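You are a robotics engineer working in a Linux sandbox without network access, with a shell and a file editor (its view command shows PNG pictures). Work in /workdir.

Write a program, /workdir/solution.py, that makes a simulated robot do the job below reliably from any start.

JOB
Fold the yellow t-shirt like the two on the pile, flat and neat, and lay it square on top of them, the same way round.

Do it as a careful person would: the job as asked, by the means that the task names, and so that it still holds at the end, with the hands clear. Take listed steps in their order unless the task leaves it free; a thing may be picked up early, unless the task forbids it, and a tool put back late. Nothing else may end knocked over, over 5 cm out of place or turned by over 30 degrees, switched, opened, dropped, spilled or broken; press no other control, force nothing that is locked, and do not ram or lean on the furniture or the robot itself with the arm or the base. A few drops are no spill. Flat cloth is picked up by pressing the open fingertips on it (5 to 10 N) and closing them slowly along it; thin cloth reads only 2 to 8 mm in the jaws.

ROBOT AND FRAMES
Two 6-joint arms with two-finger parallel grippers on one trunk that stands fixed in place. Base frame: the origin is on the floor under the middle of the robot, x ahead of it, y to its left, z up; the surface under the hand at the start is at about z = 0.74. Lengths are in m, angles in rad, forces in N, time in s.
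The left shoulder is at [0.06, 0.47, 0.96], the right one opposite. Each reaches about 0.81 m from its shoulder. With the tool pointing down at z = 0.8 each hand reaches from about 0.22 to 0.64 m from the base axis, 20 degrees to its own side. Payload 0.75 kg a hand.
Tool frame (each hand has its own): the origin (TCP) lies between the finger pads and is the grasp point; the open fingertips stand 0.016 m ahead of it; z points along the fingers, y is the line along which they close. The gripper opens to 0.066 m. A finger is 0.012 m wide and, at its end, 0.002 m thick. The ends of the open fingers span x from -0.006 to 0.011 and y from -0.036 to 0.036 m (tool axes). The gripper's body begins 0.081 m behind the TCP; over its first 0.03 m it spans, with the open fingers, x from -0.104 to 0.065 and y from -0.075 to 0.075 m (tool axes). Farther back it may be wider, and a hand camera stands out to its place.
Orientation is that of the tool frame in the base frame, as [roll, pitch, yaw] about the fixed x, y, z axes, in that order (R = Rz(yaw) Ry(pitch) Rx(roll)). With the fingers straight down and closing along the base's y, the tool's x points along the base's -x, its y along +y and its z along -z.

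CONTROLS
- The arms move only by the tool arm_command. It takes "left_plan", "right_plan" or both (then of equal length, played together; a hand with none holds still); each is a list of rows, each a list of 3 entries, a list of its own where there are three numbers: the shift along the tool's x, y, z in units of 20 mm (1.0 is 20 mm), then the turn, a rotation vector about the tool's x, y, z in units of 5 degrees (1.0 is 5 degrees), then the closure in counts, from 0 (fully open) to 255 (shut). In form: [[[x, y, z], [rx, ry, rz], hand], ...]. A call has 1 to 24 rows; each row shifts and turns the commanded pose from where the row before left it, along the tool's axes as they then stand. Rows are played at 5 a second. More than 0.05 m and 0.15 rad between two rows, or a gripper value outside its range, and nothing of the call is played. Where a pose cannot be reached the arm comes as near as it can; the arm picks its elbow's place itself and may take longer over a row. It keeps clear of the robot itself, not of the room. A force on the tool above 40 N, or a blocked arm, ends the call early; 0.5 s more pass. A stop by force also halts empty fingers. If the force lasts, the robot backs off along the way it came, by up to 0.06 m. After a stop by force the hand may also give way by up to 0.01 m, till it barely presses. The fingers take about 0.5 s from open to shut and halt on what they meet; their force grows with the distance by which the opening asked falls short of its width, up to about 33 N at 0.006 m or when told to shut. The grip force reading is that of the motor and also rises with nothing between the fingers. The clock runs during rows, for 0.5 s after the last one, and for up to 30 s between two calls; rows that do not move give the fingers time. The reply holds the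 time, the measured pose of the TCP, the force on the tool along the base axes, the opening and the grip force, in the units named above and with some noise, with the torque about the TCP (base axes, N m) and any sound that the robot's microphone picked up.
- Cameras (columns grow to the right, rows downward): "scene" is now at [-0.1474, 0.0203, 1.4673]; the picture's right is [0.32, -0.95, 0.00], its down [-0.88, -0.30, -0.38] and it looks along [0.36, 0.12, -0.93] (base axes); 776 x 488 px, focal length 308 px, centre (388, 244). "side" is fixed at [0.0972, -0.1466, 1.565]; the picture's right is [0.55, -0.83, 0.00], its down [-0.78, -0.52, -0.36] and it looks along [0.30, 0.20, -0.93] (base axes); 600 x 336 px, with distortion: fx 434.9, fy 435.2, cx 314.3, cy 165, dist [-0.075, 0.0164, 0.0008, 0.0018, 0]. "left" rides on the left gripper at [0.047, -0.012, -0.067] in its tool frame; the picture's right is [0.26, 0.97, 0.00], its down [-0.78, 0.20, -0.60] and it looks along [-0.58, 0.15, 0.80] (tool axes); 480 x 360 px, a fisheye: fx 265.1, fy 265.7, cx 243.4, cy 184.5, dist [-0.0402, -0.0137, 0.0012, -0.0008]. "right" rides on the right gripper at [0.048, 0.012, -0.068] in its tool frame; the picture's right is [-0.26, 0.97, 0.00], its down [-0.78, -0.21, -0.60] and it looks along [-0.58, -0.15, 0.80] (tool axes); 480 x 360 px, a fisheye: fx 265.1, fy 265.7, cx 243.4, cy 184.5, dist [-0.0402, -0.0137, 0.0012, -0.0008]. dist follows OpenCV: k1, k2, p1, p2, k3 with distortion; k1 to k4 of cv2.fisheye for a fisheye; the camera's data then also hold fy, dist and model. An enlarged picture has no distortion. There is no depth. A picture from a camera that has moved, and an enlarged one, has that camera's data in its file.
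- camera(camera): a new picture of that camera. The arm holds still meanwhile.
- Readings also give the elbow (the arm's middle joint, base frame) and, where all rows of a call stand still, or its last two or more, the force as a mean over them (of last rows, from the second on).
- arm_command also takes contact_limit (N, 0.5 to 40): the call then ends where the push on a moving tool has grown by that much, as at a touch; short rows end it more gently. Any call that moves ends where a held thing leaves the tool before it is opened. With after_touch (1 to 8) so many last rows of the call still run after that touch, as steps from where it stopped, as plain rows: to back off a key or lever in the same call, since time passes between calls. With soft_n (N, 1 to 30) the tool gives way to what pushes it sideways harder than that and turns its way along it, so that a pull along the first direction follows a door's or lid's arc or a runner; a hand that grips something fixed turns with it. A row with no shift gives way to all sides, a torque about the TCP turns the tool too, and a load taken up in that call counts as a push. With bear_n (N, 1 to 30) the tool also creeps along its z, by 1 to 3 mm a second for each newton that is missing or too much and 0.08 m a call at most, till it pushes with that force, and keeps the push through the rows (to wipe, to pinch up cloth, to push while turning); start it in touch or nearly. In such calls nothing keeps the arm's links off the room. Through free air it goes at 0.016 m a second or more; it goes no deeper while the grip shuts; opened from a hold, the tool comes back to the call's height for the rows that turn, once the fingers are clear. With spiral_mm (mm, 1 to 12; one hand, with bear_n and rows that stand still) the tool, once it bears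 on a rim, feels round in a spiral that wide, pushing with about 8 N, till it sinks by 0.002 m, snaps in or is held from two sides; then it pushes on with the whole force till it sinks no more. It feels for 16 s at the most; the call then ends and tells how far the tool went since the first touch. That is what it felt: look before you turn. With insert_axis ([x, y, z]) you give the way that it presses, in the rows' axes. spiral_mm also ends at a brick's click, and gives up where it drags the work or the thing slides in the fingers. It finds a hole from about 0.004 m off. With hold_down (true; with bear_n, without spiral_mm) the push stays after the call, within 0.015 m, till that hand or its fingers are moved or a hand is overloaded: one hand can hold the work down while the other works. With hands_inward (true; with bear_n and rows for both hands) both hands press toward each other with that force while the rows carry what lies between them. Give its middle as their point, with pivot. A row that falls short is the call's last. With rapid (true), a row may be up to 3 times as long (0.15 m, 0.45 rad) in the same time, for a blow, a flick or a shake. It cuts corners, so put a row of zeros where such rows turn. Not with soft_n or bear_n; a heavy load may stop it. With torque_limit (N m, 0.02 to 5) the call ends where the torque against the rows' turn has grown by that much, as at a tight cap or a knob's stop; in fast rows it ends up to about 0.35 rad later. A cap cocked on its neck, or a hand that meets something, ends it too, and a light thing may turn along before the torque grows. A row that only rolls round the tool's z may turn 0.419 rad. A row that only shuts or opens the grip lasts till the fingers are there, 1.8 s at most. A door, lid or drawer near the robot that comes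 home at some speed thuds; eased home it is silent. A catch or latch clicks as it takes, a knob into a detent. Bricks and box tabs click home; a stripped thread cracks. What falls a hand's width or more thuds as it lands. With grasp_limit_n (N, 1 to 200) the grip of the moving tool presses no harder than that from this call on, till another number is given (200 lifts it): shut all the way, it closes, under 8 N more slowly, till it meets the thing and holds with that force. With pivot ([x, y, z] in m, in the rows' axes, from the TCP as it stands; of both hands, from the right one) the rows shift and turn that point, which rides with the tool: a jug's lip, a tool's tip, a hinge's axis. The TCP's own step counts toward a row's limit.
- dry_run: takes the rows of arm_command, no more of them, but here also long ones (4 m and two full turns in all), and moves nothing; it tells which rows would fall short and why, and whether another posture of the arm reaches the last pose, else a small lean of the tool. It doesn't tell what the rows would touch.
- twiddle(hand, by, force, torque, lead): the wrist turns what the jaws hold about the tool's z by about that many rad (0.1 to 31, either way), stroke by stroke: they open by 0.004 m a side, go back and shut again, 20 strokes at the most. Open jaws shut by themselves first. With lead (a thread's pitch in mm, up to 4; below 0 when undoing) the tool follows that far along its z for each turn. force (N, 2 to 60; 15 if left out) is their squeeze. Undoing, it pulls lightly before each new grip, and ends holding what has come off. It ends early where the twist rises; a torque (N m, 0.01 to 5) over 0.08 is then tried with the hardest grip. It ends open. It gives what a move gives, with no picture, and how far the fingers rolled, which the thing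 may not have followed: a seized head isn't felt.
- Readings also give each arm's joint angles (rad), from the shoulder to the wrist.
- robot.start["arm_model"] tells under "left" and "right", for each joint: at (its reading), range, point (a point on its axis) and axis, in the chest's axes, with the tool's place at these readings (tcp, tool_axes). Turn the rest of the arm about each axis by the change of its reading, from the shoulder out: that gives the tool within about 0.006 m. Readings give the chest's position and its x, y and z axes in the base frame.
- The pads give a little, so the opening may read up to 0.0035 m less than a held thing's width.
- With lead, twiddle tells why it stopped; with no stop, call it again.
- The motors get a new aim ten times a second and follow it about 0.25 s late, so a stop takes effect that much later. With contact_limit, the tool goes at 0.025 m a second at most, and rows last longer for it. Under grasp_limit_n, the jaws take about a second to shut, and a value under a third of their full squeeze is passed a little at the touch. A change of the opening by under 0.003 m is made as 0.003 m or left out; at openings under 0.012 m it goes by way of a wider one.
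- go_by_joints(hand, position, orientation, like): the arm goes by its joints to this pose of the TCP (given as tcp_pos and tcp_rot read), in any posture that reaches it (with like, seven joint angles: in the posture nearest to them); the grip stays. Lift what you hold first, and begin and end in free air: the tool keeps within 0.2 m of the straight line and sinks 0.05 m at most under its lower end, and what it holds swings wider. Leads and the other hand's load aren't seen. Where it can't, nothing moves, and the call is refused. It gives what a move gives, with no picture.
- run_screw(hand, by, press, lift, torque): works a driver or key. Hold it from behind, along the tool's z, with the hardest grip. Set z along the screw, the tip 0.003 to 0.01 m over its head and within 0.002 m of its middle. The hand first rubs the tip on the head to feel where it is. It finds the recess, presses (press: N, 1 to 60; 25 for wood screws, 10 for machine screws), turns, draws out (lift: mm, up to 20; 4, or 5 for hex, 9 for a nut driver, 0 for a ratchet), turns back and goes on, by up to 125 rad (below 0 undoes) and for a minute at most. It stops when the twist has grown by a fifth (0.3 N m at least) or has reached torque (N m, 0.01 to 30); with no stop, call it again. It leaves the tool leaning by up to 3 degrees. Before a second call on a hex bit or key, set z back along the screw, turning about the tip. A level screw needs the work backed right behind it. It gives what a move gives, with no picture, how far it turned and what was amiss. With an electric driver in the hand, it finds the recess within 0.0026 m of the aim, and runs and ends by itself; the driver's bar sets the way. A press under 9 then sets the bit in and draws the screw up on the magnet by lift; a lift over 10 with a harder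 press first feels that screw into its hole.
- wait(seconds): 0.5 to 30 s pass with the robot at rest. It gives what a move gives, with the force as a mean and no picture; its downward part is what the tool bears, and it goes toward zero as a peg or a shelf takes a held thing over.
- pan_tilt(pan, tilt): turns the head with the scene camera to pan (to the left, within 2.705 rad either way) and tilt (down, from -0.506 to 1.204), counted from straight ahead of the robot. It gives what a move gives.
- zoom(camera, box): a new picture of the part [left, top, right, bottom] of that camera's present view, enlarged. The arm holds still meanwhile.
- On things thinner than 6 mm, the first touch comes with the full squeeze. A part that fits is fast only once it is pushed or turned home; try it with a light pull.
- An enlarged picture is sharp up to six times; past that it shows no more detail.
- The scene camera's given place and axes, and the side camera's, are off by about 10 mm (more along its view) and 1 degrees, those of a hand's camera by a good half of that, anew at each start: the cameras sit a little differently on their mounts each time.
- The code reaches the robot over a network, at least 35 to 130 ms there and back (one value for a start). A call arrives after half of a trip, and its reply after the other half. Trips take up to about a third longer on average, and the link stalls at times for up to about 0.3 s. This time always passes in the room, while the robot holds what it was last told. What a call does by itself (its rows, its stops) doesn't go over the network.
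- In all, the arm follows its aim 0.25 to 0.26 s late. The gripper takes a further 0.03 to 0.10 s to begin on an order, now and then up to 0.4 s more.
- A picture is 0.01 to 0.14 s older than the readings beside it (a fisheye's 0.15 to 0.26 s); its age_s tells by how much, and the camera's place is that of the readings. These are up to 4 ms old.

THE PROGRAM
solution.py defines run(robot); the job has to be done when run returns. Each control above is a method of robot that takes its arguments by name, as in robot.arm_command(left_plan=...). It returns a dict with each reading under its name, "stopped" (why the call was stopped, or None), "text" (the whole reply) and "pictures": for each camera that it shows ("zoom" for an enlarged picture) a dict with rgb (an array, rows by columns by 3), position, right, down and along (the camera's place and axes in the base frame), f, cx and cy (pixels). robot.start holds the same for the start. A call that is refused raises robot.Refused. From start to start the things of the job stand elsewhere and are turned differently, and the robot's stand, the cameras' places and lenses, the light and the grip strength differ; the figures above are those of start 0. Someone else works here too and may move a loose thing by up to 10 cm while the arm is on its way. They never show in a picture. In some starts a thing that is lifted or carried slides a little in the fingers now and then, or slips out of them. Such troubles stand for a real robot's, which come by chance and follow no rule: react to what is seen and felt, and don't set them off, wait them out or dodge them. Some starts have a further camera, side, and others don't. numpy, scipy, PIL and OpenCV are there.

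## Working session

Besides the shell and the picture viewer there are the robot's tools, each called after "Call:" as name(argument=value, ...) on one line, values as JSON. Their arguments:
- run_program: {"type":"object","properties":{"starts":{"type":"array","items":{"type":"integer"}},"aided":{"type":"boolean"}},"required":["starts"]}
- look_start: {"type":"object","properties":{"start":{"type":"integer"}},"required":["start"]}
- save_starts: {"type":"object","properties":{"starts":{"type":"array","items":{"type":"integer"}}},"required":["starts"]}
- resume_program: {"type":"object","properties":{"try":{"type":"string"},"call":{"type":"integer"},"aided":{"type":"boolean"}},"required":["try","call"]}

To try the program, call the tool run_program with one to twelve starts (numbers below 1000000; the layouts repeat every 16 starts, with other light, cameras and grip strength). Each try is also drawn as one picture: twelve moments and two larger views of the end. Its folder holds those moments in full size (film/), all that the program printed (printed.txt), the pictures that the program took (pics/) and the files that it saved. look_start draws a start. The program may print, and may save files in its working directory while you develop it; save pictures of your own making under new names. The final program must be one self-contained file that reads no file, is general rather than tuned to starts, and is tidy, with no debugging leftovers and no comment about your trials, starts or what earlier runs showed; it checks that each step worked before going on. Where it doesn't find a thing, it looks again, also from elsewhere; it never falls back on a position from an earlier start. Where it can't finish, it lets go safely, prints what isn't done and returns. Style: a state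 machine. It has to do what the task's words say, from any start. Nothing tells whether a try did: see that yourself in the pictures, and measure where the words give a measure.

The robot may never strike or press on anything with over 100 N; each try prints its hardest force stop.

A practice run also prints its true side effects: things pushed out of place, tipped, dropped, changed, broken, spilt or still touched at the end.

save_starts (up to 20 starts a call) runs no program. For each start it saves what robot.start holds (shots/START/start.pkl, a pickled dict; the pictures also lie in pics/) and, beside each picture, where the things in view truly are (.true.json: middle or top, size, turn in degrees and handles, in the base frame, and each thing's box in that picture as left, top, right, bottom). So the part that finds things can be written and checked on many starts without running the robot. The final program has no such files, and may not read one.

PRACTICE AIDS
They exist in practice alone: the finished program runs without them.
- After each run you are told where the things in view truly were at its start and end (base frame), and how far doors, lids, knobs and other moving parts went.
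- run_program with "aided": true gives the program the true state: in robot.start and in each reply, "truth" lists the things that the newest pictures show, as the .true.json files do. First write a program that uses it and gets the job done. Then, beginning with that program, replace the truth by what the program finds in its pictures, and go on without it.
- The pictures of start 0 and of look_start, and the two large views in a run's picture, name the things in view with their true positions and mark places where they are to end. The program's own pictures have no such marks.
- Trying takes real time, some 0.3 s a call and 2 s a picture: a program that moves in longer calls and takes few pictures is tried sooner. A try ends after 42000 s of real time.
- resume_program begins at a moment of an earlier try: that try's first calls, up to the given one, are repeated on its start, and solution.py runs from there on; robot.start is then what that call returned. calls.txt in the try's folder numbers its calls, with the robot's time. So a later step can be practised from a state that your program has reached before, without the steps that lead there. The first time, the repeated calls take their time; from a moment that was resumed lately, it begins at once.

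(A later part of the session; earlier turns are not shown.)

```bash
cd /workdir; cat dev/src/d_shirt.py dev/src/e_plan.py
```

```text
# ---------------------------------------------------------------- the shirt

# Its pattern, in a Frame whose origin lies between the collar's tips.
HALF_WIDTH, LENGTH, ARMPIT = 0.145, 0.385, 0.16
COLLAR_TIP = 0.046
SHOULDER_END = np.array([0.115, 0.04])
SLEEVE_END = np.array([0.2, 0.13])
UPPER_HALF = np.array([[0.0, 0.004], [COLLAR_TIP, -0.002], [0.06, 0.011], [0.14, 0.048], [0.22, 0.097], [0.182, 0.166]])
SLEEVE_AXIS = 0.5
CREASE = 0.088
HEM_GRIP = 0.127
SIDES = (1, -1)

Match = namedtuple("Match", "frame score")


def pattern_of(corners):
    """Points along a line of corners that has the cloth on its right, with their outward normals."""
    points, normals = [], []
    for start, end in zip(corners, corners[1:]):
        way = np.subtract(end, start)
        count = max(round(np.linalg.norm(way) / 0.008), 1)
        points += [start + way * (i + 0.5) / count for i in range(count)]
        normals += [left_of(unit(way))] * count
    return np.array(points), np.array(normals)


def hem_pattern(open_sides):
    """The hem, and the lower part of those sides that are not folded in."""
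    rise = 0.24 / len(open_sides) if len(open_sides) > 1 else 0.18
    ends = [[(side * HALF_WIDTH, LENGTH - rise), (side * HALF_WIDTH, LENGTH)] if side in open_sides
            else [(side * (CREASE - 0.01), LENGTH)] for side in (-1, 1)]
    return pattern_of(ends[0] + ends[1][::-1])


def upper_pattern():
    """The cuffs, the shoulders and the collar."""
    return pattern_of(np.vstack([UPPER_HALF[:0:-1], UPPER_HALF * [-1, 1]]))


def find_print(plan, outline):
    """The blue of the print on the shirt's chest: blue patches that lie within the yellow outline's hull."""
    hull = plan.fill(cv2.convexHull(outline.astype(np.float32))[:, 0])
    inner = cv2.erode(hull.astype(np.uint8), disc(0.006 / plan.cell))
    labels, count = ndimage.label(blue_mask(plan))
    shares = ndimage.mean(inner, labels, np.arange(1, count + 1)) if count else []
    return np.isin(labels, np.flatnonzero(np.asarray(shares) > 0.5) + 1).astype(np.uint8)


class Shirt:
    """The yellow shirt as one picture shows it."""

    def __init__(self, plan):
        self.plan = plan
        yellow = yellow_mask(plan)
        outline = plan.world(largest_contour(yellow))
        if area_of(outline) < 0.005:
            raise StepFailed("the yellow shirt is not in view")
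        motif = find_print(plan, outline)
        self.shows_print = motif.sum() * plan.cell ** 2 > 1e-4
        near = cv2.dilate(motif, disc(0.02 / plan.cell))
        outline = plan.world(largest_contour(
            yellow | near & cv2.morphologyEx(yellow | motif, cv2.MORPH_CLOSE, disc(0.02 / plan.cell))))
        self.area = area_of(outline)
        self.mask = plan.fill(outline)
        self.outline = resampled(outline)
        self.centre = plan.xy[self.mask].mean(0)
        self.distance = plan.cell * (ndimage.distance_transform_edt(~self.mask)
                                     - ndimage.distance_transform_edt(self.mask))

    def _fit(self, pattern, poses, slack):
        """For each pose of a pattern, the share of its points that lie on an edge facing their way."""
        v = np.stack([np.cos(poses[:, 2]), np.sin(poses[:, 2])], -1)[:, None]
        u = v[..., ::-1] * [-1, 1]
        points = poses[:, None, :2] + pattern[0][:, :1] * u + pattern[0][:, 1:] * v
        normals = pattern[1][:, :1] * u + pattern[1][:, 1:] * v
        outer, inner = (self.plan.read(self.distance, points + normals * step) for step in (0.003, -0.003))
        misfit = np.hypot((outer + inner) / 2, 2 * np.minimum(outer - inner - 0.003, 0))
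        return np.exp(-(misfit / slack) ** 2).mean(1)

    def match(self, pattern, along=None):
        """The frame in which a pattern fits the outline best; along is its rough direction, if known."""
        middle = pattern[0].mean(0)
        pattern = (pattern[0] - middle, pattern[1])
        normals = outward_normals(self.outline, 8)[::2]
        poses = []
        for point, normal in zip(pattern[0][::3], pattern[1][::3]):
            angles = np.arctan2(normals[:, 1], normals[:, 0]) - angle_of(normal[::-1])
            v = heading(angles).T
            poses.append(np.column_stack([self.outline[::2] - point[0] * v[:, ::-1] * [-1, 1] - point[1] * v, angles]))
        poses = np.vstack(poses)
        if along is not None:
            poses = poses[np.abs(wrap(poses[:, 2] - angle_of(along))) < 0.6]
        steps = np.stack(np.meshgrid(*[np.arange(-2, 3)] * 3), -1).reshape(-1, 3)
        matches = []
        for pose in poses[np.argsort(-self._fit(pattern, poses, 0.012))[:12]]:
            for size in (0.004, 0.002, 0.0007):
                tried = pose + steps * [size, size, 8 * size]
                shares = self._fit(pattern, tried, 0.008)
                pose = tried[shares.argmax()]
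            frame = Frame(pose[:2], heading(pose[2]))
            matches.append(Match(Frame(frame.world(-middle), frame.v), shares.max()))
        return max(matches, key=lambda match: match.score)

    def side_edge(self, frame, side, low, high):
        """How far out the outline lies on one side, at stations along the shirt."""
        u, v = frame.local(self.outline).T
        return np.array([np.max(side * u[np.abs(v - station) < 0.005], initial=-1.0)
                         for station in np.arange(low, high + 1e-6, 0.01)])

    def end_edge(self, frame, end, u):
        """Where the outline crosses the line u, at the collar's end (-1) or the hem's (1)."""
        across, v = frame.local(self.outline).T
        return end * np.max(end * v[np.abs(across - u) < 0.003], initial=-1.0)

    def far_ends(self):
        """The two points of a heap that lie farthest apart, each with the way in which it sticks out.

        On the side away from the camera the outline is that of raised cloth, which truly lies nearer.
        """
        camera = self.plan.view.position
        slant = (self.outline - camera[:2]) / (camera[2] - TABLE_Z)
        facing = (outward_normals(self.outline, 8) * slant).sum(1) / np.linalg.norm(slant, axis=1)
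        points = self.outline - slant * (0.028 * np.maximum(facing, 0) ** 1.5)[:, None]
        gaps = np.linalg.norm(points[:, None] - points, axis=-1)
        return [(points[i], self.way_out(self.outline[i])) for i in np.unravel_index(gaps.argmax(), gaps.shape)]

    def way_out(self, end):
        """The way in which the cloth sticks out at a point of its outline."""
        cloth = self.plan.xy[self.mask]
        return unit(end - cloth[np.linalg.norm(cloth - end, axis=1) < 0.04].mean(0))

    def sleeve_end(self, frame, side):
        """The middle of what lies farthest out along one sleeve."""
        points = frame.local(self.outline)
        extent = points @ [side * np.cos(SLEEVE_AXIS), np.sin(SLEEVE_AXIS)] - (points[:, 1] > ARMPIT + 0.05)
        extent -= 3 * np.maximum(HALF_WIDTH + 0.01 - side * points[:, 0], 0)
        near = np.linalg.norm(points - points[extent.argmax()], axis=1) < 0.07
        return frame.world(points[near & (extent > extent.max() - 0.008)].mean(0))

    def has_moved(self, plan):
        """Whether a newer picture, with the hands in it, shows yellow cloth where there was none."""
        lit = plan.rgb[..., 1] > 0.45 * np.median(self.plan.rgb[self.mask, 1])
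        seen = plan.xy[(yellow_mask(plan) > 0) & lit]
        return (self.plan.read(self.distance, seen) > 0.008).sum() * plan.cell ** 2 > 0.0006
# ---------------------------------------------------------------- planning

# The fingers come down width apart along across, with their middle lead beyond the point meet on
# which they shut. The hand may turn by slack from that; roll lowers the finger on the across side.
Grip = namedtuple("Grip", "meet across width lead slack roll")
Posture = namedtuple("Posture", "cost place rot")


def edge_grip(edge, out, depth=0.018, width=0.032, slack=0.9, roll=0.0):
    """One finger stays on the cloth while the other sweeps the edge up against it."""
    return Grip(edge - out * depth, out, width, width / 2, slack, roll)


def end_grip(end, out):
    """The fingers come down on both sides of something that sticks out."""
    return Grip(end - out * 0.016, left_of(out), 0.044, 0.0, 0.9, 0.0)


def postures_for(hand, grip, pile, level):
    """The postures in which a hand can make a grip, best first."""
    turn, flip, pitch = (a.ravel() for a in np.meshgrid(
        np.linspace(-grip.slack, grip.slack, 9), [-1, 1], np.arange(0.1, STEEPEST_PITCH + 0.01, 0.1)))
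    across = angle_of(grip.across) + turn
    yaw = across + flip * np.pi / 2
    rot = Rotation.from_euler("ZYX", np.column_stack([yaw, np.pi - pitch, -flip * grip.roll]))
    place = grip.meet + grip.lead * heading(across).T
    tip = np.column_stack([place, np.full(len(place), TABLE_Z + level)])
    margin = np.minimum(reach_margin(hand, tip, rot), reach_margin(hand, at(grip.meet, level), rot))
    fingers = [[0, side * grip.width / 2, z] for side in SIDES for z in (0, -0.02)]
    hull = tip[:, None] + np.vstack([HAND_HULL, fingers]) @ rot.as_matrix().transpose(0, 2, 1)
    in_pile = np.minimum(depth_in(pile.corners(0.012), hull), TABLE_Z + PILE_HEIGHT + 0.008 - hull[..., 2])
    away = np.abs(wrap(yaw - azimuth(hand, grip.meet)))
    cost = (turn / grip.slack) ** 2 + 2 * (pitch - 0.3) ** 2 + 0.3 * away + 40 * np.maximum(0.02 - margin, 0)
    if level < PILE_HEIGHT:
        cost += 150 * np.maximum(in_pile.max(1), 0)
    usable = np.flatnonzero((margin > 0.002) & (depth_in_deck(hull) < 0) & (away < 1.6))
    return [Posture(cost[i], place[i], rot[int(i)]) for i in usable[np.argsort(cost[usable])]]


def cost_of(postures):
    return sum(posture.cost for posture in postures)


def choose_postures(grips, pile, level=0.0):
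    """The best postures for grips by one hand or by both; none where they cannot be made."""
    options = [postures_for(hand, grip, pile, level) for hand, grip in grips.items()]
    for choice in sorted(itertools.product(*options), key=cost_of):
        if len(choice) == 1 or hands_gap(*[(at(p.place, level), p.rot) for p in choice]) > 0.012:
            return dict(zip(grips, choice))
    return {}


class Spots:
    """All the ways in which a frame could lie on the table, to be rated together."""

    def __init__(self, table, pile, turns):
        self.table, self.pile = table, pile
        grid = np.meshgrid(np.arange(0.2, 0.75, 0.01), np.arange(-0.3, 0.4, 0.01), turns)
        x, y, self.turn = (a.ravel() for a in grid)
        self.origin = np.column_stack([x, y])
        self.v = np.column_stack([np.cos(self.turn), np.sin(self.turn)])
        self.cost = 0.03 * np.abs(wrap(self.turn - np.mean(turns)))

    def world(self, u, v):
        return self.origin + u * self.v[:, ::-1] * [-1, 1] + v * self.v

    def want(self, margin, enough, weight=1.0):
        """A margin costs a little under enough, and much under zero."""
        self.cost += weight * (np.maximum(enough - margin, 0) + 10 * np.maximum(-margin, 0))

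    def on_table(self, u, v, inside=0.0, weight=1.0):
        self.want(depth_in(self.table, self.world(u, v)) - inside, 0.02, weight)

    def off_pile(self, points):
        corners = self.pile.corners(0.015)
        self.want(-np.max([depth_in(corners, self.world(u, v)) for u, v in points], 0), 0.02, 2.0)

    def in_reach(self, hands, u, v, height, weight=1.0):
        self.want(np.max([best_margin(hand, self.world(u, v), height) for hand in hands], 0) - 0.005, 0.04, weight)

    def best(self):
        index = self.cost.argmin()
        return Frame(self.origin[index], self.v[index])


def folding_spot(table, pile):
    """Where the shirt is to lie face down, its collar toward the robot."""
    spots = Spots(table, pile, np.radians(np.arange(-50, 51, 5)))
    for side, hand in zip(SIDES, HANDS):
        spots.on_table(side * SHOULDER_END[0], SHOULDER_END[1], 0.01)
        spots.on_table(side * COLLAR_TIP, 0.0, 0.0, 0.1)
        spots.on_table(side * HALF_WIDTH, LENGTH, 0.015)
        spots.on_table(side * (SLEEVE_END[0] + 0.02), SLEEVE_END[1], 0.005)
        spots.off_pile([(side * (SLEEVE_END[0] + 0.015), SLEEVE_END[1])]
                       + [(side * u, v) for u in (0.05, HALF_WIDTH) for v in np.linspace(0.05, LENGTH, 7)])
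        spots.want(spots.world(side * CREASE, 0.0)[:, 0] - DECK_X - 0.06, 0.02)
        spots.in_reach([hand], side * HEM_GRIP, LENGTH - 0.01, 0.015)
        spots.in_reach(HANDS, side * SLEEVE_END[0], SLEEVE_END[1], 0.0)
        spots.in_reach([hand], side * 0.06, LENGTH, 0.0, 0.5)
    spots.in_reach(["right"], 0.0, LENGTH / 2, 0.0)
    return spots.best()


def opening_spot(table, pile, span):
    """Where two hands, span apart, are to end when they lay the shirt away from the robot."""
    spots = Spots(table, pile, np.radians(np.arange(-50, 51, 5)))
    for side, hand in zip(SIDES, HANDS):
        spots.on_table(side * span / 2, 0.0, 0.01)
        spots.on_table(side * HALF_WIDTH, -0.24, 0.0, 0.3)
        spots.off_pile([(side * (span / 2 + 0.05), 0.0)]
                       + [(side * u, v) for u in (0.05, HALF_WIDTH) for v in np.linspace(-0.26, 0.03, 6)])
        spots.want(spots.world(side * HALF_WIDTH, -0.29)[:, 0] - DECK_X - 0.02, 0.02)
        spots.in_reach([hand], side * span / 2, 0.0, 0.02)
        spots.in_reach([hand], side * span / 2, -0.31, 0.3)
    return spots.best()
```

```bash
cd /workdir; cat dev/src/f_machine.py
```

```text
# ---------------------------------------------------------------- the job

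PARKED = {"left": Waypoint(at([0.24, 0.5], 0.27), tool_rotation(-0.7, 0.3)),
          "right": Waypoint(at([0.24, -0.5], 0.27), tool_rotation(0.7, 0.3))}
PRESS = 0.005
SLEEVE_SPAN = 0.39
SLEEVE_PULL = 0.015
HEM_SHORT = 0.015


def arc(start, end, rise, last, count=7, turning=None):
    """Waypoints on half an ellipse from one place on the table to so high over another.

    With turning, the hand goes from the first of two orientations to the second on the way.
    """
    route = []
    for angle in np.linspace(0, np.pi, count + 1)[1:]:
        share = (1 - np.cos(angle)) / 2
        rot = turning and turning[0] * Rotation.from_rotvec((turning[0].inv() * turning[1]).as_rotvec() * min(1.4 * share, 1))
        route.append(Waypoint(at(start + (end - start) * share, rise * np.sin(angle) + 0.008 + (last - 0.008) * share), rot))
    return route


def letting_go(tip, way, sweep=0.025):
    """Waypoints that open the fingers a little, stroke the pinched edge flat along way, and rise."""
    return [Waypoint(tip + np.r_[way * sweep * share, rise], None, 0.022)
            for share, rise in ((0.15, 0.0), (0.45, 0.0), (0.8, 0.0), (1.0, 0.01), (1.0, 0.04), (1.0, 0.08))]


class Folder:
    """The state machine: each state is a method that returns the next one."""

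    def __init__(self, robot):
        self.robot = robot
        self.arms = Arms(robot)
        self.correction = np.zeros(6)
        self.overview = self.table = self.pile = self.shirt = self.frame = None
        self.open_sides = SIDES

    # ------------------------------------------------------------ looking

    def zoom(self, corners):
        """An enlarged picture that holds these points."""
        view = View(self.overview, self.correction)
        pixels = view.pixel(corners)
        limit = np.array(view.rgb.shape[1::-1]) - 1
        box = np.r_[np.clip(pixels.min(0), 0, limit - 20), np.clip(pixels.max(0), 20, limit)]
        picture = self.robot.zoom(camera="scene", box=[int(edge) for edge in box])["pictures"]["zoom"]
        return View(picture, self.correction)

    def zoom_on(self, centre, half, height=0.0):
        return self.zoom([at(centre + half * np.array([i, j]), height) for i in (-1, 1) for j in (-1, 1)])

    def zoom_on_table(self):
        return self.zoom([at([x, y], 0.0) for x, y in ((0.35, 0.66), (0.35, -0.66), (0.12, 0.0), (1.0, 0.0))])

    def park(self, hands=HANDS, opening=0.032):
        routes = {}
        for hand in hands:
            tip = self.arms.aim[hand].tip
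            routes[hand] = [Waypoint(at(tip, max(tip[2] - TABLE_Z, 0.1))), PARKED[hand]._replace(opening=opening)]
        self.arms.move(routes)

    def see_pile(self, wide):
        rough = find_pile(wide, [0.5, 0.0], 0.65, 0.003)
        pile = rough and find_pile(self.zoom_on(rough.frame.origin, 0.16, 0.03), rough.frame.origin, 0.17, 0.00125)
        if not pile:
            raise StepFailed("the pile is not in view")
        self.pile = pile

    def look(self, height=0.004):
        """Takes the hands out of the way and finds the shirt anew."""
        self.park()
        wide = self.zoom_on_table()
        outline = Shirt(Plan(wide, [0.5, 0.0], 0.65, 0.004, height)).outline
        centre, half = (outline.min(0) + outline.max(0)) / 2, np.ptp(outline, axis=0).max() / 2 + 0.05
        self.shirt = Shirt(Plan(self.zoom_on(centre, half - 0.02, height), centre, half, 0.00125, height))
        show(self)  #D
        return wide

    # ------------------------------------------------------------ handling

    def pinch(self, grips, level=0.0, squash=0.0):
        """Pinches up the cloth on the table or on the pile, and returns where the fingers met."""
        chosen = choose_postures(grips, self.pile, level)
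        if not chosen:
            raise StepFailed("the shirt lies out of reach")
        log("   pinch", *[f"{h} meet {grips[h].meet} place {p.place} cost {p.cost:.2f} fingers {p.rot.apply(UP)} y {p.rot.apply([0, 1, 0])}" for h, p in chosen.items()])  #D
        self.arms.move({hand: [Waypoint(at(place, level + 0.09), rot, grips[hand].width),
                               Waypoint(at(place, level + 0.035), rot)] for hand, (_, place, rot) in chosen.items()})
        old = self.shirt.plan
        view = self.zoom_on(old.centre, old.count * old.cell)
        if self.shirt.has_moved(Plan(view, old.centre, old.count * old.cell, 0.002, level + 0.004)):
            raise StepFailed("the shirt was moved")
        down, up = {}, {}
        for hand, grip in grips.items():
            place, meet = (xy - 0.7 * self.arms.lag(hand)[:2] for xy in (chosen[hand].place, grip.meet))
            low = level + squash - PRESS
            down[hand] = [Waypoint(at(place, low + rise)) for rise in (0.02, 0.009, 0.002, 0.0)]
            down[hand] += [Waypoint(at(place + (meet - place) * share, low + 0.0005 + 0.0015 * share), None,
                                    grip.width * (1 - share)) for share in (1 / 3, 2 / 3, 1.0)]
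            up[hand] = [Waypoint(at(meet, low + rise), None, 0.0) for rise in (0.004, 0.009, 0.018)]
        try:
            self.arms.move({hand: down[hand] + up[hand] for hand in grips})
        except StepFailed:
            self.arms.move({hand: [Waypoint(None, None, 0.0), up[hand][-1]] for hand in grips})
        self.check_hold(grips)
        return {hand: grip.meet for hand, grip in grips.items()}

    def check_hold(self, hands):
        for hand in hands:
            if self.arms.measured(hand).opening < 0.0006:
                raise StepFailed(f"the {hand} hand holds no cloth")

    def carry(self, frame, span, path, speed=0.24):
        """Both hands, span apart across a frame's axis, go through (v, height) along it."""
        self.arms.move({hand: [Waypoint(at(frame.world([side * span / 2, v]), height),
                                        tool_rotation(angle_of(frame.v) - side * 1.4, 0.35)) for v, height in path]
                        for side, hand in zip(SIDES, HANDS)}, speed)
        self.check_hold(HANDS)

    def lift(self, hands, height):
        self.arms.move({hand: [Waypoint(at(self.arms.aim[hand].tip, height))] for hand in hands})

    def let_go(self, ways):
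        self.arms.move({hand: letting_go(self.arms.aim[hand].tip, way) for hand, way in ways.items()})

    def for_both(self, grips):
        """Two grips, each given to the hand that is better placed for it."""
        choices = [dict(zip(HANDS, order)) for order in (grips, grips[::-1])]
        choices = [c for c in choices if (c["left"].meet - c["right"].meet)[1] > -0.03]
        rated = [(choose_postures(choice, self.pile), choice) for choice in choices]
        rated = [(cost_of(postures.values()), choice) for postures, choice in rated if postures]
        if not rated:
            raise StepFailed("the shirt lies out of reach")
        return min(rated, key=lambda item: item[0])[1]

    def for_one(self, grip, end):
        """The hand that is best placed to make a grip and to carry it to a place."""
        rated = [(choose_postures({hand: grip}, self.pile), best_margin(hand, end, 0.015), hand) for hand in HANDS]
        rated = [(postures[hand].cost + 30 * max(0.06 - margin, 0), hand) for postures, margin, hand in rated
                 if postures and margin > 0.003]
        if not rated:
            raise StepFailed("the shirt lies out of reach")
        return min(rated)[1]

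    def see_hanging(self):
        """The shirt as it hangs, drawn on the level of the hands."""
        tips = np.array([self.arms.measured(hand).tip for hand in HANDS])
        middle, across = tips.mean(0), unit(tips[0] - tips[1]) * 0.3
        view = self.zoom([middle + across, middle - across, middle + 0.08 * UP, middle - 0.42 * UP])
        keep(view.rgb, "hang"); self.hangs = getattr(self, "hangs", []) + [(view.picture, tips)]  #D
        return Shirt(Plan(view, middle[:2] - [0.08, 0.0], 0.32, 0.002, middle[2] - TABLE_Z))

    # ------------------------------------------------------------ states

    def survey(self):
        """Finds the table, then sets the camera right by the fingertips, seen against bare table."""
        self.robot.pan_tilt(pan=0.0, tilt=HEAD_TILT)
        self.park(opening=0.0)
        self.overview = self.robot.camera(camera="scene")["pictures"]["scene"]
        wide = self.zoom_on_table()
        table = find_table(Plan(wide, [0.5, 0.0], 0.65, 0.004, 0.0))
        if table is None:
            raise StepFailed("the table is not in view")
        sightings = []
        for x, half in ((0.52, 0.11), (0.38, 0.13)):
            places = [[x + dx, y] for dx in np.arange(0, 0.11, 0.02) for y in (0.03, -0.02, -0.07)]
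            ends = at([0, 0], 0.12) + np.pad(np.array(places)[:, None] + [[0, half], [0, -half]], [(0, 0), (0, 0), (0, 1)])
            clear = np.minimum(depth_in(table, wide.place(wide.pixel(ends), 0.0)).min(1), 0.06)
            self.arms.move({hand: [Waypoint(tip, tool_rotation(-side * 1.25, 0.6))]
                            for hand, side, tip in zip(HANDS, SIDES, ends[clear.argmax()])})
            view = self.zoom_on(ends[clear.argmax()].mean(0)[:2], half + 0.08, 0.12)
            for hand in HANDS:
                pixel = find_fingertip(view, self.arms.measured(hand))
                if pixel is not None:
                    sightings.append((hand, self.arms.measured(hand).tip, view.picture, pixel))
        correction, offsets, worst = solve_camera(sightings)
        log("   camera", len(sightings), correction, offsets, worst)  #D
        if len(sightings) < 3 or worst > 0.008:
            raise StepFailed("the fingertips were not seen clearly")
        self.correction = correction
        self.arms.shift_readings(offsets)
        self.table = View(wide.picture, correction).place(wide.pixel([at(corner, 0.0) for corner in table]), 0.0)
        return self.assess

    def assess(self):
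        """Chooses the next step by how the shirt lies."""
        self.see_pile(self.look())
        self.frame, score = self.shirt.hem()
        self.open_sides = SIDES
        top = self.shirt.end_edge(self.frame, -1, 0.0)
        body = np.abs(np.array([self.shirt.side_edge(self.frame, side, ARMPIT + 0.06, LENGTH - 0.02) for side in SIDES]) - HALF_WIDTH).max()
        sleeves = [self.shirt.side_edge(self.frame, side, 0.06, ARMPIT + 0.03).max() for side in SIDES]
        log(f"   hem {score:.2f} top {top:.3f} body {body:.3f} sleeves", np.array(sleeves), f"area {self.shirt.area:.3f} print", self.shirt.shows_print, "frame", self.frame.origin, self.frame.v)  #D
        if score < 0.72:
            return self.open_heap
        if top < 0.035 and body < 0.025 and min(sleeves) > 0.15 and not self.shirt.shows_print:
            return self.fold_side
        return self.hang_by_hem

    def open_heap(self):
        """Hangs the shirt from its two far ends and lays it down away from the robot."""
        self.pinch(self.for_both([end_grip(*end) for end in self.shirt.far_ends()]))
        self.lift(HANDS, 0.16)
        spot = opening_spot(self.table, self.pile, SLEEVE_SPAN)
        log("   spot", spot.origin, spot.v)  #D
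        for span in np.linspace(0.27, SLEEVE_SPAN, 4):
            self.carry(spot, span, [(-0.15, 0.34)])
            reached = np.linalg.norm(self.arms.measured("left").tip - self.arms.measured("right").tip)
            if reached < span - 0.035:
                span = reached + 0.015
                break
        self.carry(spot, span, [(-0.3, 0.31), (-0.23, 0.25), (0.02, 0.09), (0.0, 0.02)])
        self.let_go({"left": spot.u, "right": -spot.u})
        return self.assess

    def hang_by_hem(self):
        """Hangs the shirt from the corners of its hem and lays it down away from the robot."""
        frame = self.frame
        held = self.pinch(self.for_both([edge_grip(frame.world([side * HEM_GRIP, LENGTH]), frame.v, 0.016) for side in SIDES]))
        span = np.linalg.norm(held["left"] - held["right"]) + 0.004
        self.lift(HANDS, 0.1)
        spot = folding_spot(self.table, self.pile)
        log("   spot", spot.origin, spot.v, span)  #D
        self.carry(spot, span, [(0.06, 0.3), (0.08, 0.43)])
        log("   print", self.see_hanging().shows_print)  #D
        end = LENGTH - 0.014
        self.carry(spot, span, [(-0.02, 0.41), (-0.02, 0.385), (0.035, 0.335), (end - 0.03, 0.04), (end, 0.015)])
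        self.let_go({hand: spot.v for hand in HANDS})
        return self.assess

    def fold_side(self):
        """Lays one sleeve over the back, which takes that side of the body along."""
        side = self.open_sides[-1]
        if HEM_FIRST:
            grip = edge_grip(self.frame.world([side * HALF_WIDTH, LENGTH - 0.02]), side * self.frame.u, 0.016)
            goal = self.frame.world([side * (2 * CREASE - HALF_WIDTH + 0.016), LENGTH - 0.03])
            hand = self.for_one(grip, goal)
            self.pinch({hand: grip})
            route = arc(grip.meet, goal, 0.025, 0.016, 5)
            self.arms.move({hand: route + letting_go(route[-1].tip, -side * self.frame.u)})
            self.look()
        points = self.frame.local(self.shirt.outline)
        points = points[(side * points[:, 0] > HALF_WIDTH + 0.01) & (points[:, 1] < ARMPIT + 0.04)]
        extent = points @ [side * np.cos(SLEEVE_AXIS), np.sin(SLEEVE_AXIS)]
        end = points[extent > extent.max() - 0.008].mean(0)
        grip = edge_grip(self.frame.world(end), unit(side * self.frame.u + 0.3 * self.frame.v))
        u, v = self.frame.local(grip.meet)
        goal = self.frame.world([2 * side * CREASE - u, v - SLEEVE_PULL])
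        hand = self.for_one(grip, goal)
        self.pinch({hand: grip})
        route = arc(grip.meet, goal, 0.055, 0.018)
        self.arms.move({hand: route + letting_go(route[-1].tip, -side * self.frame.u)})
        self.open_sides = self.open_sides[:-1]
        return self.check_side

    def check_side(self):
        self.look()
        if self.open_sides:
            self.frame = self.shirt.hem(self.open_sides, self.frame.v).frame
        else:
            box = Box(self.shirt.outline, self.frame.v)
            self.frame = Frame(box.frame.world([0, self.shirt.end_edge(box.frame, 1, 0.0) - LENGTH]), box.frame.v)
        for side in SIDES: log("   edge", side, (1000 * self.shirt.side_edge(self.frame, side, 0.04, 0.37)[::3]).round())  #D
        log("   top", self.shirt.end_edge(self.frame, -1, 0.0))  #D
        return self.fold_side if self.open_sides else self.fold_half

    def fold_half(self):
        """Lays the hem onto the shoulders."""
        frame = self.frame
        top = self.shirt.end_edge(frame, -1, 0.0) - 0.009
        if HALF_FOLD == "hem1":
            grip = edge_grip(frame.world([0.0, LENGTH]), frame.v, 0.017)
            grips = {self.for_one(grip, frame.origin): grip}
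        elif HALF_FOLD == "hem2":
            grips = self.for_both([edge_grip(frame.world([side * 0.065, LENGTH]), frame.v, 0.017) for side in SIDES])
        else:
            grips = self.for_both([edge_grip(frame.world([side * 0.068, self.shirt.end_edge(frame, -1, side * 0.068)]), -frame.v, 0.022) for side in SIDES])
        self.pinch(grips)
        routes = {}
        for hand, grip in grips.items():
            u, v = frame.local(grip.meet)
            goal = frame.world([u, top + LENGTH + HEM_SHORT - v])
            upright = tool_rotation(angle_of(frame.v) + (-1.45 if hand == "left" else 1.45), 0.6 if len(grips) > 1 else 0.2)
            route = arc(grip.meet, goal, HALF_RISE, 0.028, 10, HALF_FOLD != "top2" and (self.arms.aim[hand].rot, upright) or None)
            routes[hand] = route + letting_go(route[-1].tip, -grip.across)
        self.arms.move(routes)
        return self.check_packet

    def check_packet(self):
        self.see_pile(self.look(PACKET_HEIGHT / 2))
        box = Box(true_outline(self.shirt.plan, self.shirt.outline, PACKET_HEIGHT), self.frame.v * (1 if HALF_FOLD != "top2" else -1))
        self.frame, self.packet = box.frame, box
        log("   packet", box.size, box.frame.local(box.outline).min(0), box.frame.local(box.outline).max(0), "pile", self.pile.size)  #D
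        return self.lay_on_pile

    def lay_on_pile(self):
        """Hangs the packet from the middle of its fold and lays it on the pile, collar first."""
        edge = self.frame.world([0.0, self.packet.frame.local(self.packet.outline)[:, 1].max()])
        grip = edge_grip(edge, self.frame.v, 0.024, 0.042, 0.2, PACKET_TIP)
        self.pinch({"right": grip}, squash=0.003)
        pile, length = self.pile.frame, self.packet.size[1]
        start = self.frame.local(grip.meet)[1]
        lifting = [Waypoint(at(self.frame.world([0.0, start - back]), height)) for back, height in ((0.01, 0.06), (0.07, 0.16), (0.09, 0.27))]
        self.arms.move({"right": lifting})
        keep(self.zoom_on(self.frame.origin, 0.25, 0.15).rgb, "packet")  #D
        rot = tool_rotation(angle_of(-pile.v) + np.pi / 2, 0.3)
        end = length / 2 - 0.018
        path = [(-length / 2 - 0.02, length + 0.02), (-length / 2 + 0.01, length - 0.025), (end - 0.035, 0.05), (end, 0.018)]
        route = [Waypoint(at(pile.world([0.0, v]), PILE_HEIGHT + height), rot) for v, height in path]
        self.arms.move({"right": [route[0]._replace(tip=route[0].tip + 0.02 * UP)]})
        keep(self.zoom_on(pile.origin, 0.25, 0.15).rgb, "over")  #D
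        self.check_hold(["right"])
        self.arms.move({"right": route}, 0.15)
        self.let_go({"right": pile.v})
        return self.check_pile

    def check_pile(self):
        self.look(PILE_HEIGHT + PACKET_HEIGHT / 2)
        box = Box(true_outline(self.shirt.plan, self.shirt.outline, PACKET_HEIGHT), self.pile.frame.v)
        points = self.pile.frame.local(box.outline)
        log("   result size", box.size, "off", self.pile.frame.local(box.frame.origin), "turn", np.degrees(wrap(angle_of(box.frame.v) - angle_of(self.pile.frame.v))), points.min(0), points.max(0), "pile", self.pile.size)  #D
        return None

    def recover(self):
        """Puts down what a hand still holds, and lets go."""
        holding = [hand for hand in HANDS if self.arms.aim[hand].opening < 0.003]
        if holding:
            self.arms.move({hand: [Waypoint(at(self.arms.aim[hand].tip, 0.04)), Waypoint(None, None, 0.032)] for hand in holding})
        return self.assess if self.table is not None else self.survey

    def run(self, state=None):
        state, failures = state or self.survey, 0
        for _ in range(16):
            try:
                checkpoint(self, state)  #D
                state = state()
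            except StepFailed as failure:
                log("   FAILED", failure)  #D
                failures += 1
                state = self.recover if failures < 3 else None
            if state is None:
                return


def run(robot):
    Folder(robot).run()
```

```bash
cd /workdir; cat dev/src/c_scene.py dev/src/z_debug.py; cat dev/build.py dev/off.py dev/pick.py dev/film.py; cat dev/mock.py
```

```text
# ---------------------------------------------------------------- what lies on the table

def colour_logs(rgb, blur=0.8):
    return np.log(cv2.GaussianBlur(rgb.astype(np.float32), (0, 0), blur) + 8).transpose(2, 0, 1)


def disc(radius):
    return cv2.getStructuringElement(cv2.MORPH_ELLIPSE, (2 * int(radius) + 1,) * 2)


def largest_contour(mask):
    contours = cv2.findContours(mask.astype(np.uint8), cv2.RETR_EXTERNAL, cv2.CHAIN_APPROX_NONE)[0]
    return max(contours, key=cv2.contourArea)[:, 0] if contours else np.zeros((0, 2), np.int32)


def area_of(outline):
    return cv2.contourArea(outline.astype(np.float32)) if len(outline) > 2 else 0.0


def find_table(plan):
    """The table top as a convex polygon: the largest bright region without an edge in it."""
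    _, green, blue = colour_logs(plan.rgb)
    shade = green + blue
    smooth = np.hypot(cv2.Sobel(shade, -1, 1, 0), cv2.Sobel(shade, -1, 0, 1)) < 0.7
    smooth &= (blue_mask(plan) == 0) & (green > np.percentile(green, 85) - 0.7)
    smooth = cv2.morphologyEx(smooth.astype(np.uint8), cv2.MORPH_OPEN, disc(3))
    labels, count = ndimage.label(smooth & (plan.xy[..., 0] > DECK_X))
    if not count:
        return None
    light = ndimage.sum(np.exp(2 * green), labels, np.arange(1, count + 1))
    top = (labels == light.argmax() + 1) & (green > np.median(green[labels == light.argmax() + 1]) - 0.45)
    top = cv2.dilate(cv2.morphologyEx(top.astype(np.uint8), cv2.MORPH_OPEN, disc(3)), disc(2))
    hull = cv2.approxPolyDP(cv2.convexHull(largest_contour(top)), 1.0, True)[:, 0]
    table = plan.world(hull)
    return table if area_of(table) > 0.2 else None


def yellow_mask(plan):
    """What is yellower than the table around it, which itself turns yellowish in strong light."""
    red, green, blue = colour_logs(plan.rgb)
    yellow = 2 * green - red - blue
    small = cv2.resize(yellow, None, fx=plan.cell / 0.008, fy=plan.cell / 0.008, interpolation=cv2.INTER_AREA)
    bare = (small < 0.33) & (small > -0.02)
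    for _ in range(3):
        weight = cv2.GaussianBlur(bare.astype(np.float32), (0, 0), 5)
        level = cv2.GaussianBlur(small * bare, (0, 0), 5) / (weight + 1e-3)
        bare &= small < level + 0.1
    excess = yellow - cv2.resize(level, yellow.shape[::-1])
    margin = np.where(plan.rgb[..., 1] > 248, 0.17, 0.27)
    return cv2.morphologyEx((excess > margin).astype(np.uint8), cv2.MORPH_OPEN, disc(1))


def blue_mask(plan):
    red, _, blue = colour_logs(plan.rgb)
    return cv2.morphologyEx((blue - red > 0.12).astype(np.uint8), cv2.MORPH_OPEN, disc(1))


def resampled(outline, step=0.003):
    """A closed outline with evenly spaced points, running counter-clockwise."""
    if cv2.contourArea(outline.astype(np.float32), oriented=True) < 0:
        outline = outline[::-1]
    closed = ndimage.gaussian_filter1d(outline, 1.0, axis=0, mode="wrap")
    closed = np.vstack([closed, closed[:1]])
    run = np.r_[0, np.cumsum(np.linalg.norm(np.diff(closed, axis=0), axis=1))]
    marks = np.arange(0, run[-1], step)
    return np.stack([np.interp(marks, run, column) for column in closed.T], 1)


def outward_normals(outline, span=3):
    tangent = np.roll(outline, -span, axis=0) - np.roll(outline, span, axis=0)
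    return np.stack([tangent[:, 1], -tangent[:, 0]], 1) / (np.linalg.norm(tangent, axis=1)[:, None] + 1e-9)


def true_outline(plan, outline, thickness):
    """A thick thing's outline without what its rounded edge hides behind it in a slanted view."""
    normals = outward_normals(outline, 5)
    slant = ((outline - plan.view.position[:2]) * normals).sum(1) / (plan.view.position[2] - TABLE_Z)
    return outline - normals * (thickness / 2 * (np.hypot(1, slant) - 1))[:, None]


class Box:
    """The rectangle that a folded garment fills; its frame lies in the middle."""

    def __init__(self, outline, along):
        turns = angle_of(along) + np.radians(np.arange(-45, 45, 0.5))
        normals = outward_normals(outline, 6)
        bearings = np.arctan2(normals[:, 1], normals[:, 0])
        votes = np.exp(-(wrap(bearings - turns[:, None], np.pi / 2) / 0.15) ** 2).sum(1)
        frame = Frame(outline.mean(0), heading(turns[votes.argmax()]))
        low, high = np.percentile(frame.local(outline), [6, 94], axis=0)
        self.frame = Frame(frame.world((low + high) / 2), frame.v)
        self.size = high - low
        self.outline = outline

    def corners(self, margin=0.0):
        return self.frame.world(np.array([[-1, -1], [1, -1], [1, 1], [-1, 1]]) * (self.size / 2 + margin))


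def find_pile(view, centre, half, cell):
    """The top shirt of the pile; its collar is at the end where the shoulders cut the corners."""
    plan = Plan(view, centre, half, cell, PILE_HEIGHT - PACKET_HEIGHT / 2)
    outline = plan.world(largest_contour(blue_mask(plan)))
    if not 0.022 < area_of(outline) < 0.055:
        return None
    outline = true_outline(plan, resampled(outline), PACKET_HEIGHT)
    box = Box(outline, [1, 0])
    gaps = cKDTree(outline).query(box.corners())[0]
    corners = box.frame.local(box.corners())
    end = (gaps + np.roll(gaps, -1)).argmax()
    return Box(outline, box.frame.origin - box.frame.world((corners[end] + corners[(end + 1) % 4]) / 2))
import time as _time, os as _os, pickle as _pickle
np.set_printoptions(precision=3, suppress=True, linewidth=200)
_t0 = _time.time(); _logf = open('log.txt', 'a'); _shots = []
def log(*a): print(*a, file=_logf, flush=True)
def log_move(arms, rows):
    r = arms.reading
    log(f"  . t={r['time_s']} real={_time.time()-_t0:.0f} n={len(rows)}", *[f"{h[0]}:{arms.measured(h).tip} lag{np.round(arms.lag(h)*1000).astype(int)} F{np.round(r[h+'_ft_force']).astype(int)} o={r[h+'_opening']*1000:.1f}" for h in rows[0]])
def log_truth(reply, tag=''):
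    t = [x for x in reply.get('truth') or [] if 'own_corners' in x]
    if t: log('   truth', tag, t[0]['own_corners'], t[0]['neck'], 'open', t[0]['lies_open'], 'top', t[0]['top_z'])
def keep(rgb, tag='', S=390):
    im = np.ascontiguousarray(rgb[:, :, ::-1]); cv2.imwrite(f'v{len(_shots):02d}_{tag.split(" ")[0]}.jpg', im); k = min(S/im.shape[1], S/im.shape[0])
    im = cv2.resize(im, None, fx=k, fy=k, interpolation=cv2.INTER_AREA)[:S, :S]
    o = np.zeros((S, S, 3), np.uint8); o[:im.shape[0], :im.shape[1]] = im
    cv2.putText(o, f"{len(_shots)} {tag}", (3, 14), 0, .48, (255, 0, 0), 2); _shots.append(o)
    t = _shots + [o*0]*(-len(_shots) % 4)
    cv2.imwrite('mont0.jpg', np.vstack([np.hstack(t[i:i+4]) for i in range(0, len(t), 4)]))
def dump(name, obj): _pickle.dump(obj, open(name + '.pkl', 'wb'))
def start_no():
    import re; return int(re.search(r'start(\d+)', _os.getcwd()).group(1))
class Counted:
    def __init__(s, r, n=0): s.r = r; s.start = r.start; s.n = n; s.last = r.start; s.Refused = getattr(r, 'Refused', Exception)
    def __getattr__(s, k):
        def f(**kw):
            out = getattr(s.r, k)(**kw); s.n += 1; s.last = out; return out
        return f
def show(m, tag=None):
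    P = m.shirt.plan; im = P.rgb.copy()
    if m.pile: cv2.polylines(im, [np.round(P.pixel(m.pile.corners())).astype(np.int32)], True, (255, 0, 0), 1)
    keep(im, tag or m.state_name); log_truth(m.robot.last, 'look')
def checkpoint(m, state):
    m.state_name = state.__name__; n = getattr(m.robot, 'n', 0)
    log(f"STATE {state.__name__} call={n} t={m.arms.reading['time_s']} real={_time.time()-_t0:.0f}")
    def plain(x):
        if isinstance(x, Waypoint): return ('Waypoint', tuple(x))
        if isinstance(x, (Frame, Box, Shirt, Plan, View, Arms)): return (type(x).__name__, {k: plain(v) for k, v in vars(x).items() if k not in ('robot', 'xy')})
        if isinstance(x, dict): return {k: plain(v) for k, v in x.items()}
        return x
    dump(f'ck{n:03d}', {k: plain(v) for k, v in vars(m).items() if k != 'robot'})
def restore(m, path):
    def rich(x):
        if isinstance(x, tuple) and len(x) == 2 and isinstance(x[0], str):
            if x[0] == 'Waypoint': return Waypoint(*x[1])
            o = object.__new__(globals()[x[0]]); vars(o).update(rich(x[1]))
            if x[0] == 'Plan':
                st = (o.count - np.arange(2*o.count))*o.cell; o.xy = np.stack(np.meshgrid(o.centre[0]+st, o.centre[1]+st, indexing='ij'), -1)
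            return o
        if isinstance(x, dict): return {k: rich(v) for k, v in x.items()}
        return x
    vars(m).update(rich(_pickle.load(open(path, 'rb')))); m.arms.robot = m.robot
    return getattr(m, m.state_name, None)
"""build.py final | dev [extra.py]  -> solution.py ;  lib -> dev/sol.py"""
import sys,glob,re
mode=sys.argv[1]
parts=[open(f).read() for f in sorted(glob.glob('/workdir/dev/src/[a-y]*.py'))]
src='\n\n'.join(parts)
if mode=='final':
    src=''.join(l for l in src.splitlines(True) if not l.rstrip().endswith('#D'))
else:
    src+='\n\n'+open('/workdir/dev/src/z_debug.py').read()
    for f in sys.argv[2:]: src+='\n\n'+open(f).read()
compile(src,'solution.py','exec')
open('/workdir/dev/sol.py' if mode=='lib' else '/workdir/solution.py','w').write(src)
import sys,os; sys.path.insert(0,'/workdir/dev'); os.chdir('/workdir/tmp')
from sol import *
import pickle,json,glob,re
def loadpic(f):
    j=json.load(open(f[:-4]+'.json'))
    j={k:(np.array(v) if isinstance(v,list) else v) for k,v in j.items()}; j['rgb']=cv2.imread(f)[:,:,::-1].copy(); return j
def zooms(run): return sorted(glob.glob(f'/workdir/runs/{run}/pics/*zoom.png'))
def draw(im,P,xy,c,closed=True): cv2.polylines(im,[np.round(P.pixel(xy)).astype(np.int32)],closed,c,1)
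def dots(im,P,xy,c,r=2):
    for p in np.round(P.pixel(np.reshape(xy,(-1,2)))).astype(int): cv2.circle(im,tuple(int(v) for v in p),r,c,-1)
def sheet(T,n,f='a.jpg'):
    h=max(t.shape[0] for t in T); w=max(t.shape[1] for t in T); T=[np.pad(t,((0,h-t.shape[0]),(0,w-t.shape[1]),(0,0))) for t in T]; T+=[T[0]*0]*(-len(T)%n)
    cv2.imwrite('/workdir/tmp/'+f,np.vstack([np.hstack(T[i:i+n]) for i in range(0,len(T),n)]))
def ck(run,n):
    m=object.__new__(Folder); m.robot=None; restore(m,f'/workdir/runs/{run}/ck{n:03d}.pkl'); return m
def cks(run): return [int(f[-7:-4]) for f in sorted(glob.glob(f'/workdir/runs/{run}/ck*.pkl'))]
"""pick.py cols size run:i,j,k ...  -> tmp/a.jpg"""
import sys,cv2,glob,numpy as np
cols,S=int(sys.argv[1]),int(sys.argv[2]); T=[]
for a in sys.argv[3:]:
    r,ids=a.split(':')
    for d in sorted(glob.glob(f'/workdir/runs/{r}')):
        fs=sorted(glob.glob(d+'/v[0-9]*.jpg'))
        sel=[f for f in fs if any((i.isdigit() and int(i)==int(f.split('/')[-1][1:3])) or (not i.isdigit() and i in f.split('/')[-1]) for i in ids.split(','))]
        for f in sel:
            im=cv2.imread(f); k=min(S/im.shape[1],S/im.shape[0]); im=cv2.resize(im,None,fx=k,fy=k,interpolation=cv2.INTER_AREA)[:S,:S]
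            o=np.zeros((S,S,3),np.uint8); o[:im.shape[0],:im.shape[1]]=im
            cv2.putText(o,d.split('/')[-1].replace('start','')+' '+f.split('/')[-1][1:-4],(3,13),0,.42,(255,0,0),1); T.append(o)
T+=[T[0]*0]*(-len(T)%cols)
cv2.imwrite('/workdir/tmp/a.jpg',np.vstack([np.hstack(T[i:i+cols]) for i in range(0,len(T),cols)]))
"""film.py cols w run:i,j ... (film frames)"""
import sys,cv2,glob,numpy as np
cols,W=int(sys.argv[1]),int(sys.argv[2]); T=[]
for a in sys.argv[3:]:
    r,ids=a.split(':'); fs=sorted(glob.glob(f'/workdir/runs/{r}/film/*.png')+glob.glob(f'/workdir/runs/{r}/film/*.jpg'))
    for i in ids.split(','):
        im=cv2.imread(fs[int(i)]); im=cv2.resize(im,(W,W*3//4),interpolation=cv2.INTER_AREA); cv2.putText(im,r+' '+fs[int(i)].split('/')[-1],(3,13),0,.42,(0,255,255),1); T.append(im)
T+=[T[0]*0]*(-len(T)%cols)
cv2.imwrite('/workdir/tmp/a.jpg',np.vstack([np.hstack(T[i:i+cols]) for i in range(0,len(T),cols)]))
"""kinematic mock: checks row limits, reach and python errors; the shirt is a polygon set by state"""
import sys; sys.path.insert(0,'/workdir/dev')
from off import *
import sol
HALF=np.array([(.025,.009),(.046,0),(.056,.013),(.215,.1),(.18,.165),(.145,.165),(.145,.385)]); FOLD=np.array([(.025,.009),(.046,0),(.056,.013),(.086,.03),(.086,.385)])
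def shape(a,b): return np.vstack([a,b[::-1]*[-1,1]])
UPS=np.array([(.025,.009),(.046,0),(.056,.013),(.13,.035),(.215,.04),(.19,.11),(.145,.11),(.145,.31)])
CAM=dict(position=np.array([-.119,0,1.493]),right=np.array([0,-1.,0]),down=np.array([-.7513,0,-.66]),along=np.array([.66,0,-.7513]),f=308.,cx=388.,cy=244.)
class Mock:
    Refused=Exception
    def __init__(s,n):
        D=pickle.load(open(f'../runs/005_start{n}/data.pkl','rb')); v=View(D['wide']); s.table=find_table(Plan(v,[.5,0],.65,.004,0)); s.pile=find_pile(v,[.5,0],.65,.003).outline
        s.poly=Shirt(Plan(v,[.45,0],.5,.002)).outline; s.h=.004; s.print=None; s.t=0
        s.p={h:np.array([.33,y,1.02]) for h,y in zip(HANDS,(.11,-.15))}; s.R={h:tool_rotation(0) for h in HANDS}; s.o={h:.066 for h in HANDS}; s.start=s.reply(); s.worst=1; s.gap=1; s.hit={}
    def reply(s,**k):
        r=dict(stopped=None,text='',time_s=round(s.t,1),**k)
        for h in HANDS: r.update({h+'_tcp_pos':s.p[h].copy(),h+'_tcp_rot':s.R[h].as_euler('xyz'),h+'_opening':max(s.o[h],.003),h+'_ft_force':[0,0,0]})
        return r
    def pan_tilt(s,**k): return s.reply()
    def wait(s,seconds): return s.reply()
    def arm_command(s,**k):
        plans={h:k[h+'_plan'] for h in HANDS if h+'_plan' in k}; n=len(list(plans.values())[0]); assert n<=24 and all(len(p)==n for p in plans.values()); s.t+=.2*n+.6; m=3 if k.get('rapid') else 1
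        for i in range(n):
            for h,p in plans.items():
                d,w,g=p[i]; assert np.linalg.norm(d)*.02<=.05*m and np.linalg.norm(w)*np.radians(5)<=.15*m and 0<=g<=255,(d,w,g)
                s.p[h]=s.p[h]+s.R[h].apply(d)*.02; s.R[h]=s.R[h]*Rotation.from_rotvec(np.array(w)*np.radians(5)); s.o[h]=.066*(1-g/255)
                s.worst=min(s.worst,reach_margin(h,s.tip(h),s.R[h]))
                H=hand_points(s.tip(h),s.R[h]); box=Box(s.pile,[1,0]).corners()
                for name,d in(('deck',np.minimum(DECK_X-H[:,0],DECK_Z-H[:,2]).max()),('table',(TABLE_Z-H[:,2]).max()),('pile',np.minimum(depth_in(box,H),TABLE_Z+.045-H[:,2]).max())):
                    if d>0: s.hit[name,s.state,h]=round(max(s.hit.get((name,s.state,h),0),d),3)
            s.gap=min(s.gap,hands_gap(*[(s.tip(h),s.R[h]) for h in HANDS]))
        return s.reply()
    def tip(s,h): return s.p[h]+s.R[h].apply(FINGERTIP)
    def render(s,c):
        c=dict(c,rgb=np.full((488,776,3),(70,50,45),np.uint8)); v=View(c)
        def fill(P,col): cv2.fillPoly(c['rgb'],[np.round(v.pixel(P)*16).astype(np.int32)],col,cv2.LINE_AA,4)
        fill([at(p,0) for p in s.table],(200,155,110)); fill([at(p,.03) for p in s.pile],(90,125,175)); fill([at(p,s.h) for p in s.poly],(215,180,55))
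        if s.print is not None: fill([at(s.print+.02*heading(a),s.h) for a in range(6)],(50,60,130))
        for h in HANDS:
            if s.o[h]<.001 and s.state=='survey': fill(s.tip(h)+s.R[h].apply([[0,0,0],[0,.04,-.07],[0,-.04,-.07]]),(40,40,40))
        return c
    def camera(s,camera): return s.reply(pictures={'scene':s.render(CAM)})
    def zoom(s,camera,box):
        k=min(776/(box[2]-box[0]),488/(box[3]-box[1])); return s.reply(pictures={'zoom':s.render(dict(CAM,f=308*k,cx=388+(388-(box[0]+box[2])/2)*k,cy=244+(244-(box[1]+box[3])/2)*k))})
def play(n):
    r=Mock(n); r.state=None; seq=[]
    def ck(m,state):
        prev,new=r.state,state.__name__; r.state=m.state_name=new; seq.append(new); log('STATE',new,r.t)
        if new=='recover': return
        if prev=='open_heap':
            o=opening_spot(m.table,m.pile,.39); f=Frame(o.world([0,.06]),-o.v); r.poly=f.world(shape(UPS,UPS)); r.print=f.world([0,.08])
        if prev=='hang_by_hem': r.f=folding_spot(m.table,m.pile); r.poly=r.f.world(shape(HALF,HALF)); r.print=None
        if prev=='fold_side': r.poly=r.f.world(shape(*[HALF if sd in m.open_sides else FOLD for sd in SIDES]))
        if prev=='fold_half':
            P=np.vstack([FOLD[:-1],[(.086,.195)]]); r.poly=r.f.world(shape(P,P)*([1,1] if getattr(sol,'HALF_FOLD','')!='top2' else [1,-1])+[0,.39*(getattr(sol,'HALF_FOLD','')=='top2')]); r.h=.01
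        if prev=='lay_on_pile': r.poly=r.pile; r.h=.05
    sol.checkpoint=ck; c=Counted(r); Folder(c).run(); print(n,f't={r.t:.0f} reach {r.worst:.4f} gap {r.gap:.3f}',' '.join(x[:6] for x in seq),r.hit, np.round(getattr(r,'f',Frame([0,0],[1,0])).origin,2),np.round(getattr(r,'f',Frame([0,0],[1,0])).v,2))
if __name__=='__main__':
    sol.keep=lambda *a,**k:None
    Folder.see_hanging=lambda m:type('S',(),{'shows_print':True})
    for a in sys.argv[1:]:
        if '=' in a: k,v=a.split('='); setattr(sol,k,eval(v) if v[0] in 'TF0123456789.' else v)
        else: open('log.txt','a').write(f'=== {a}\n'); play(int(a))
```

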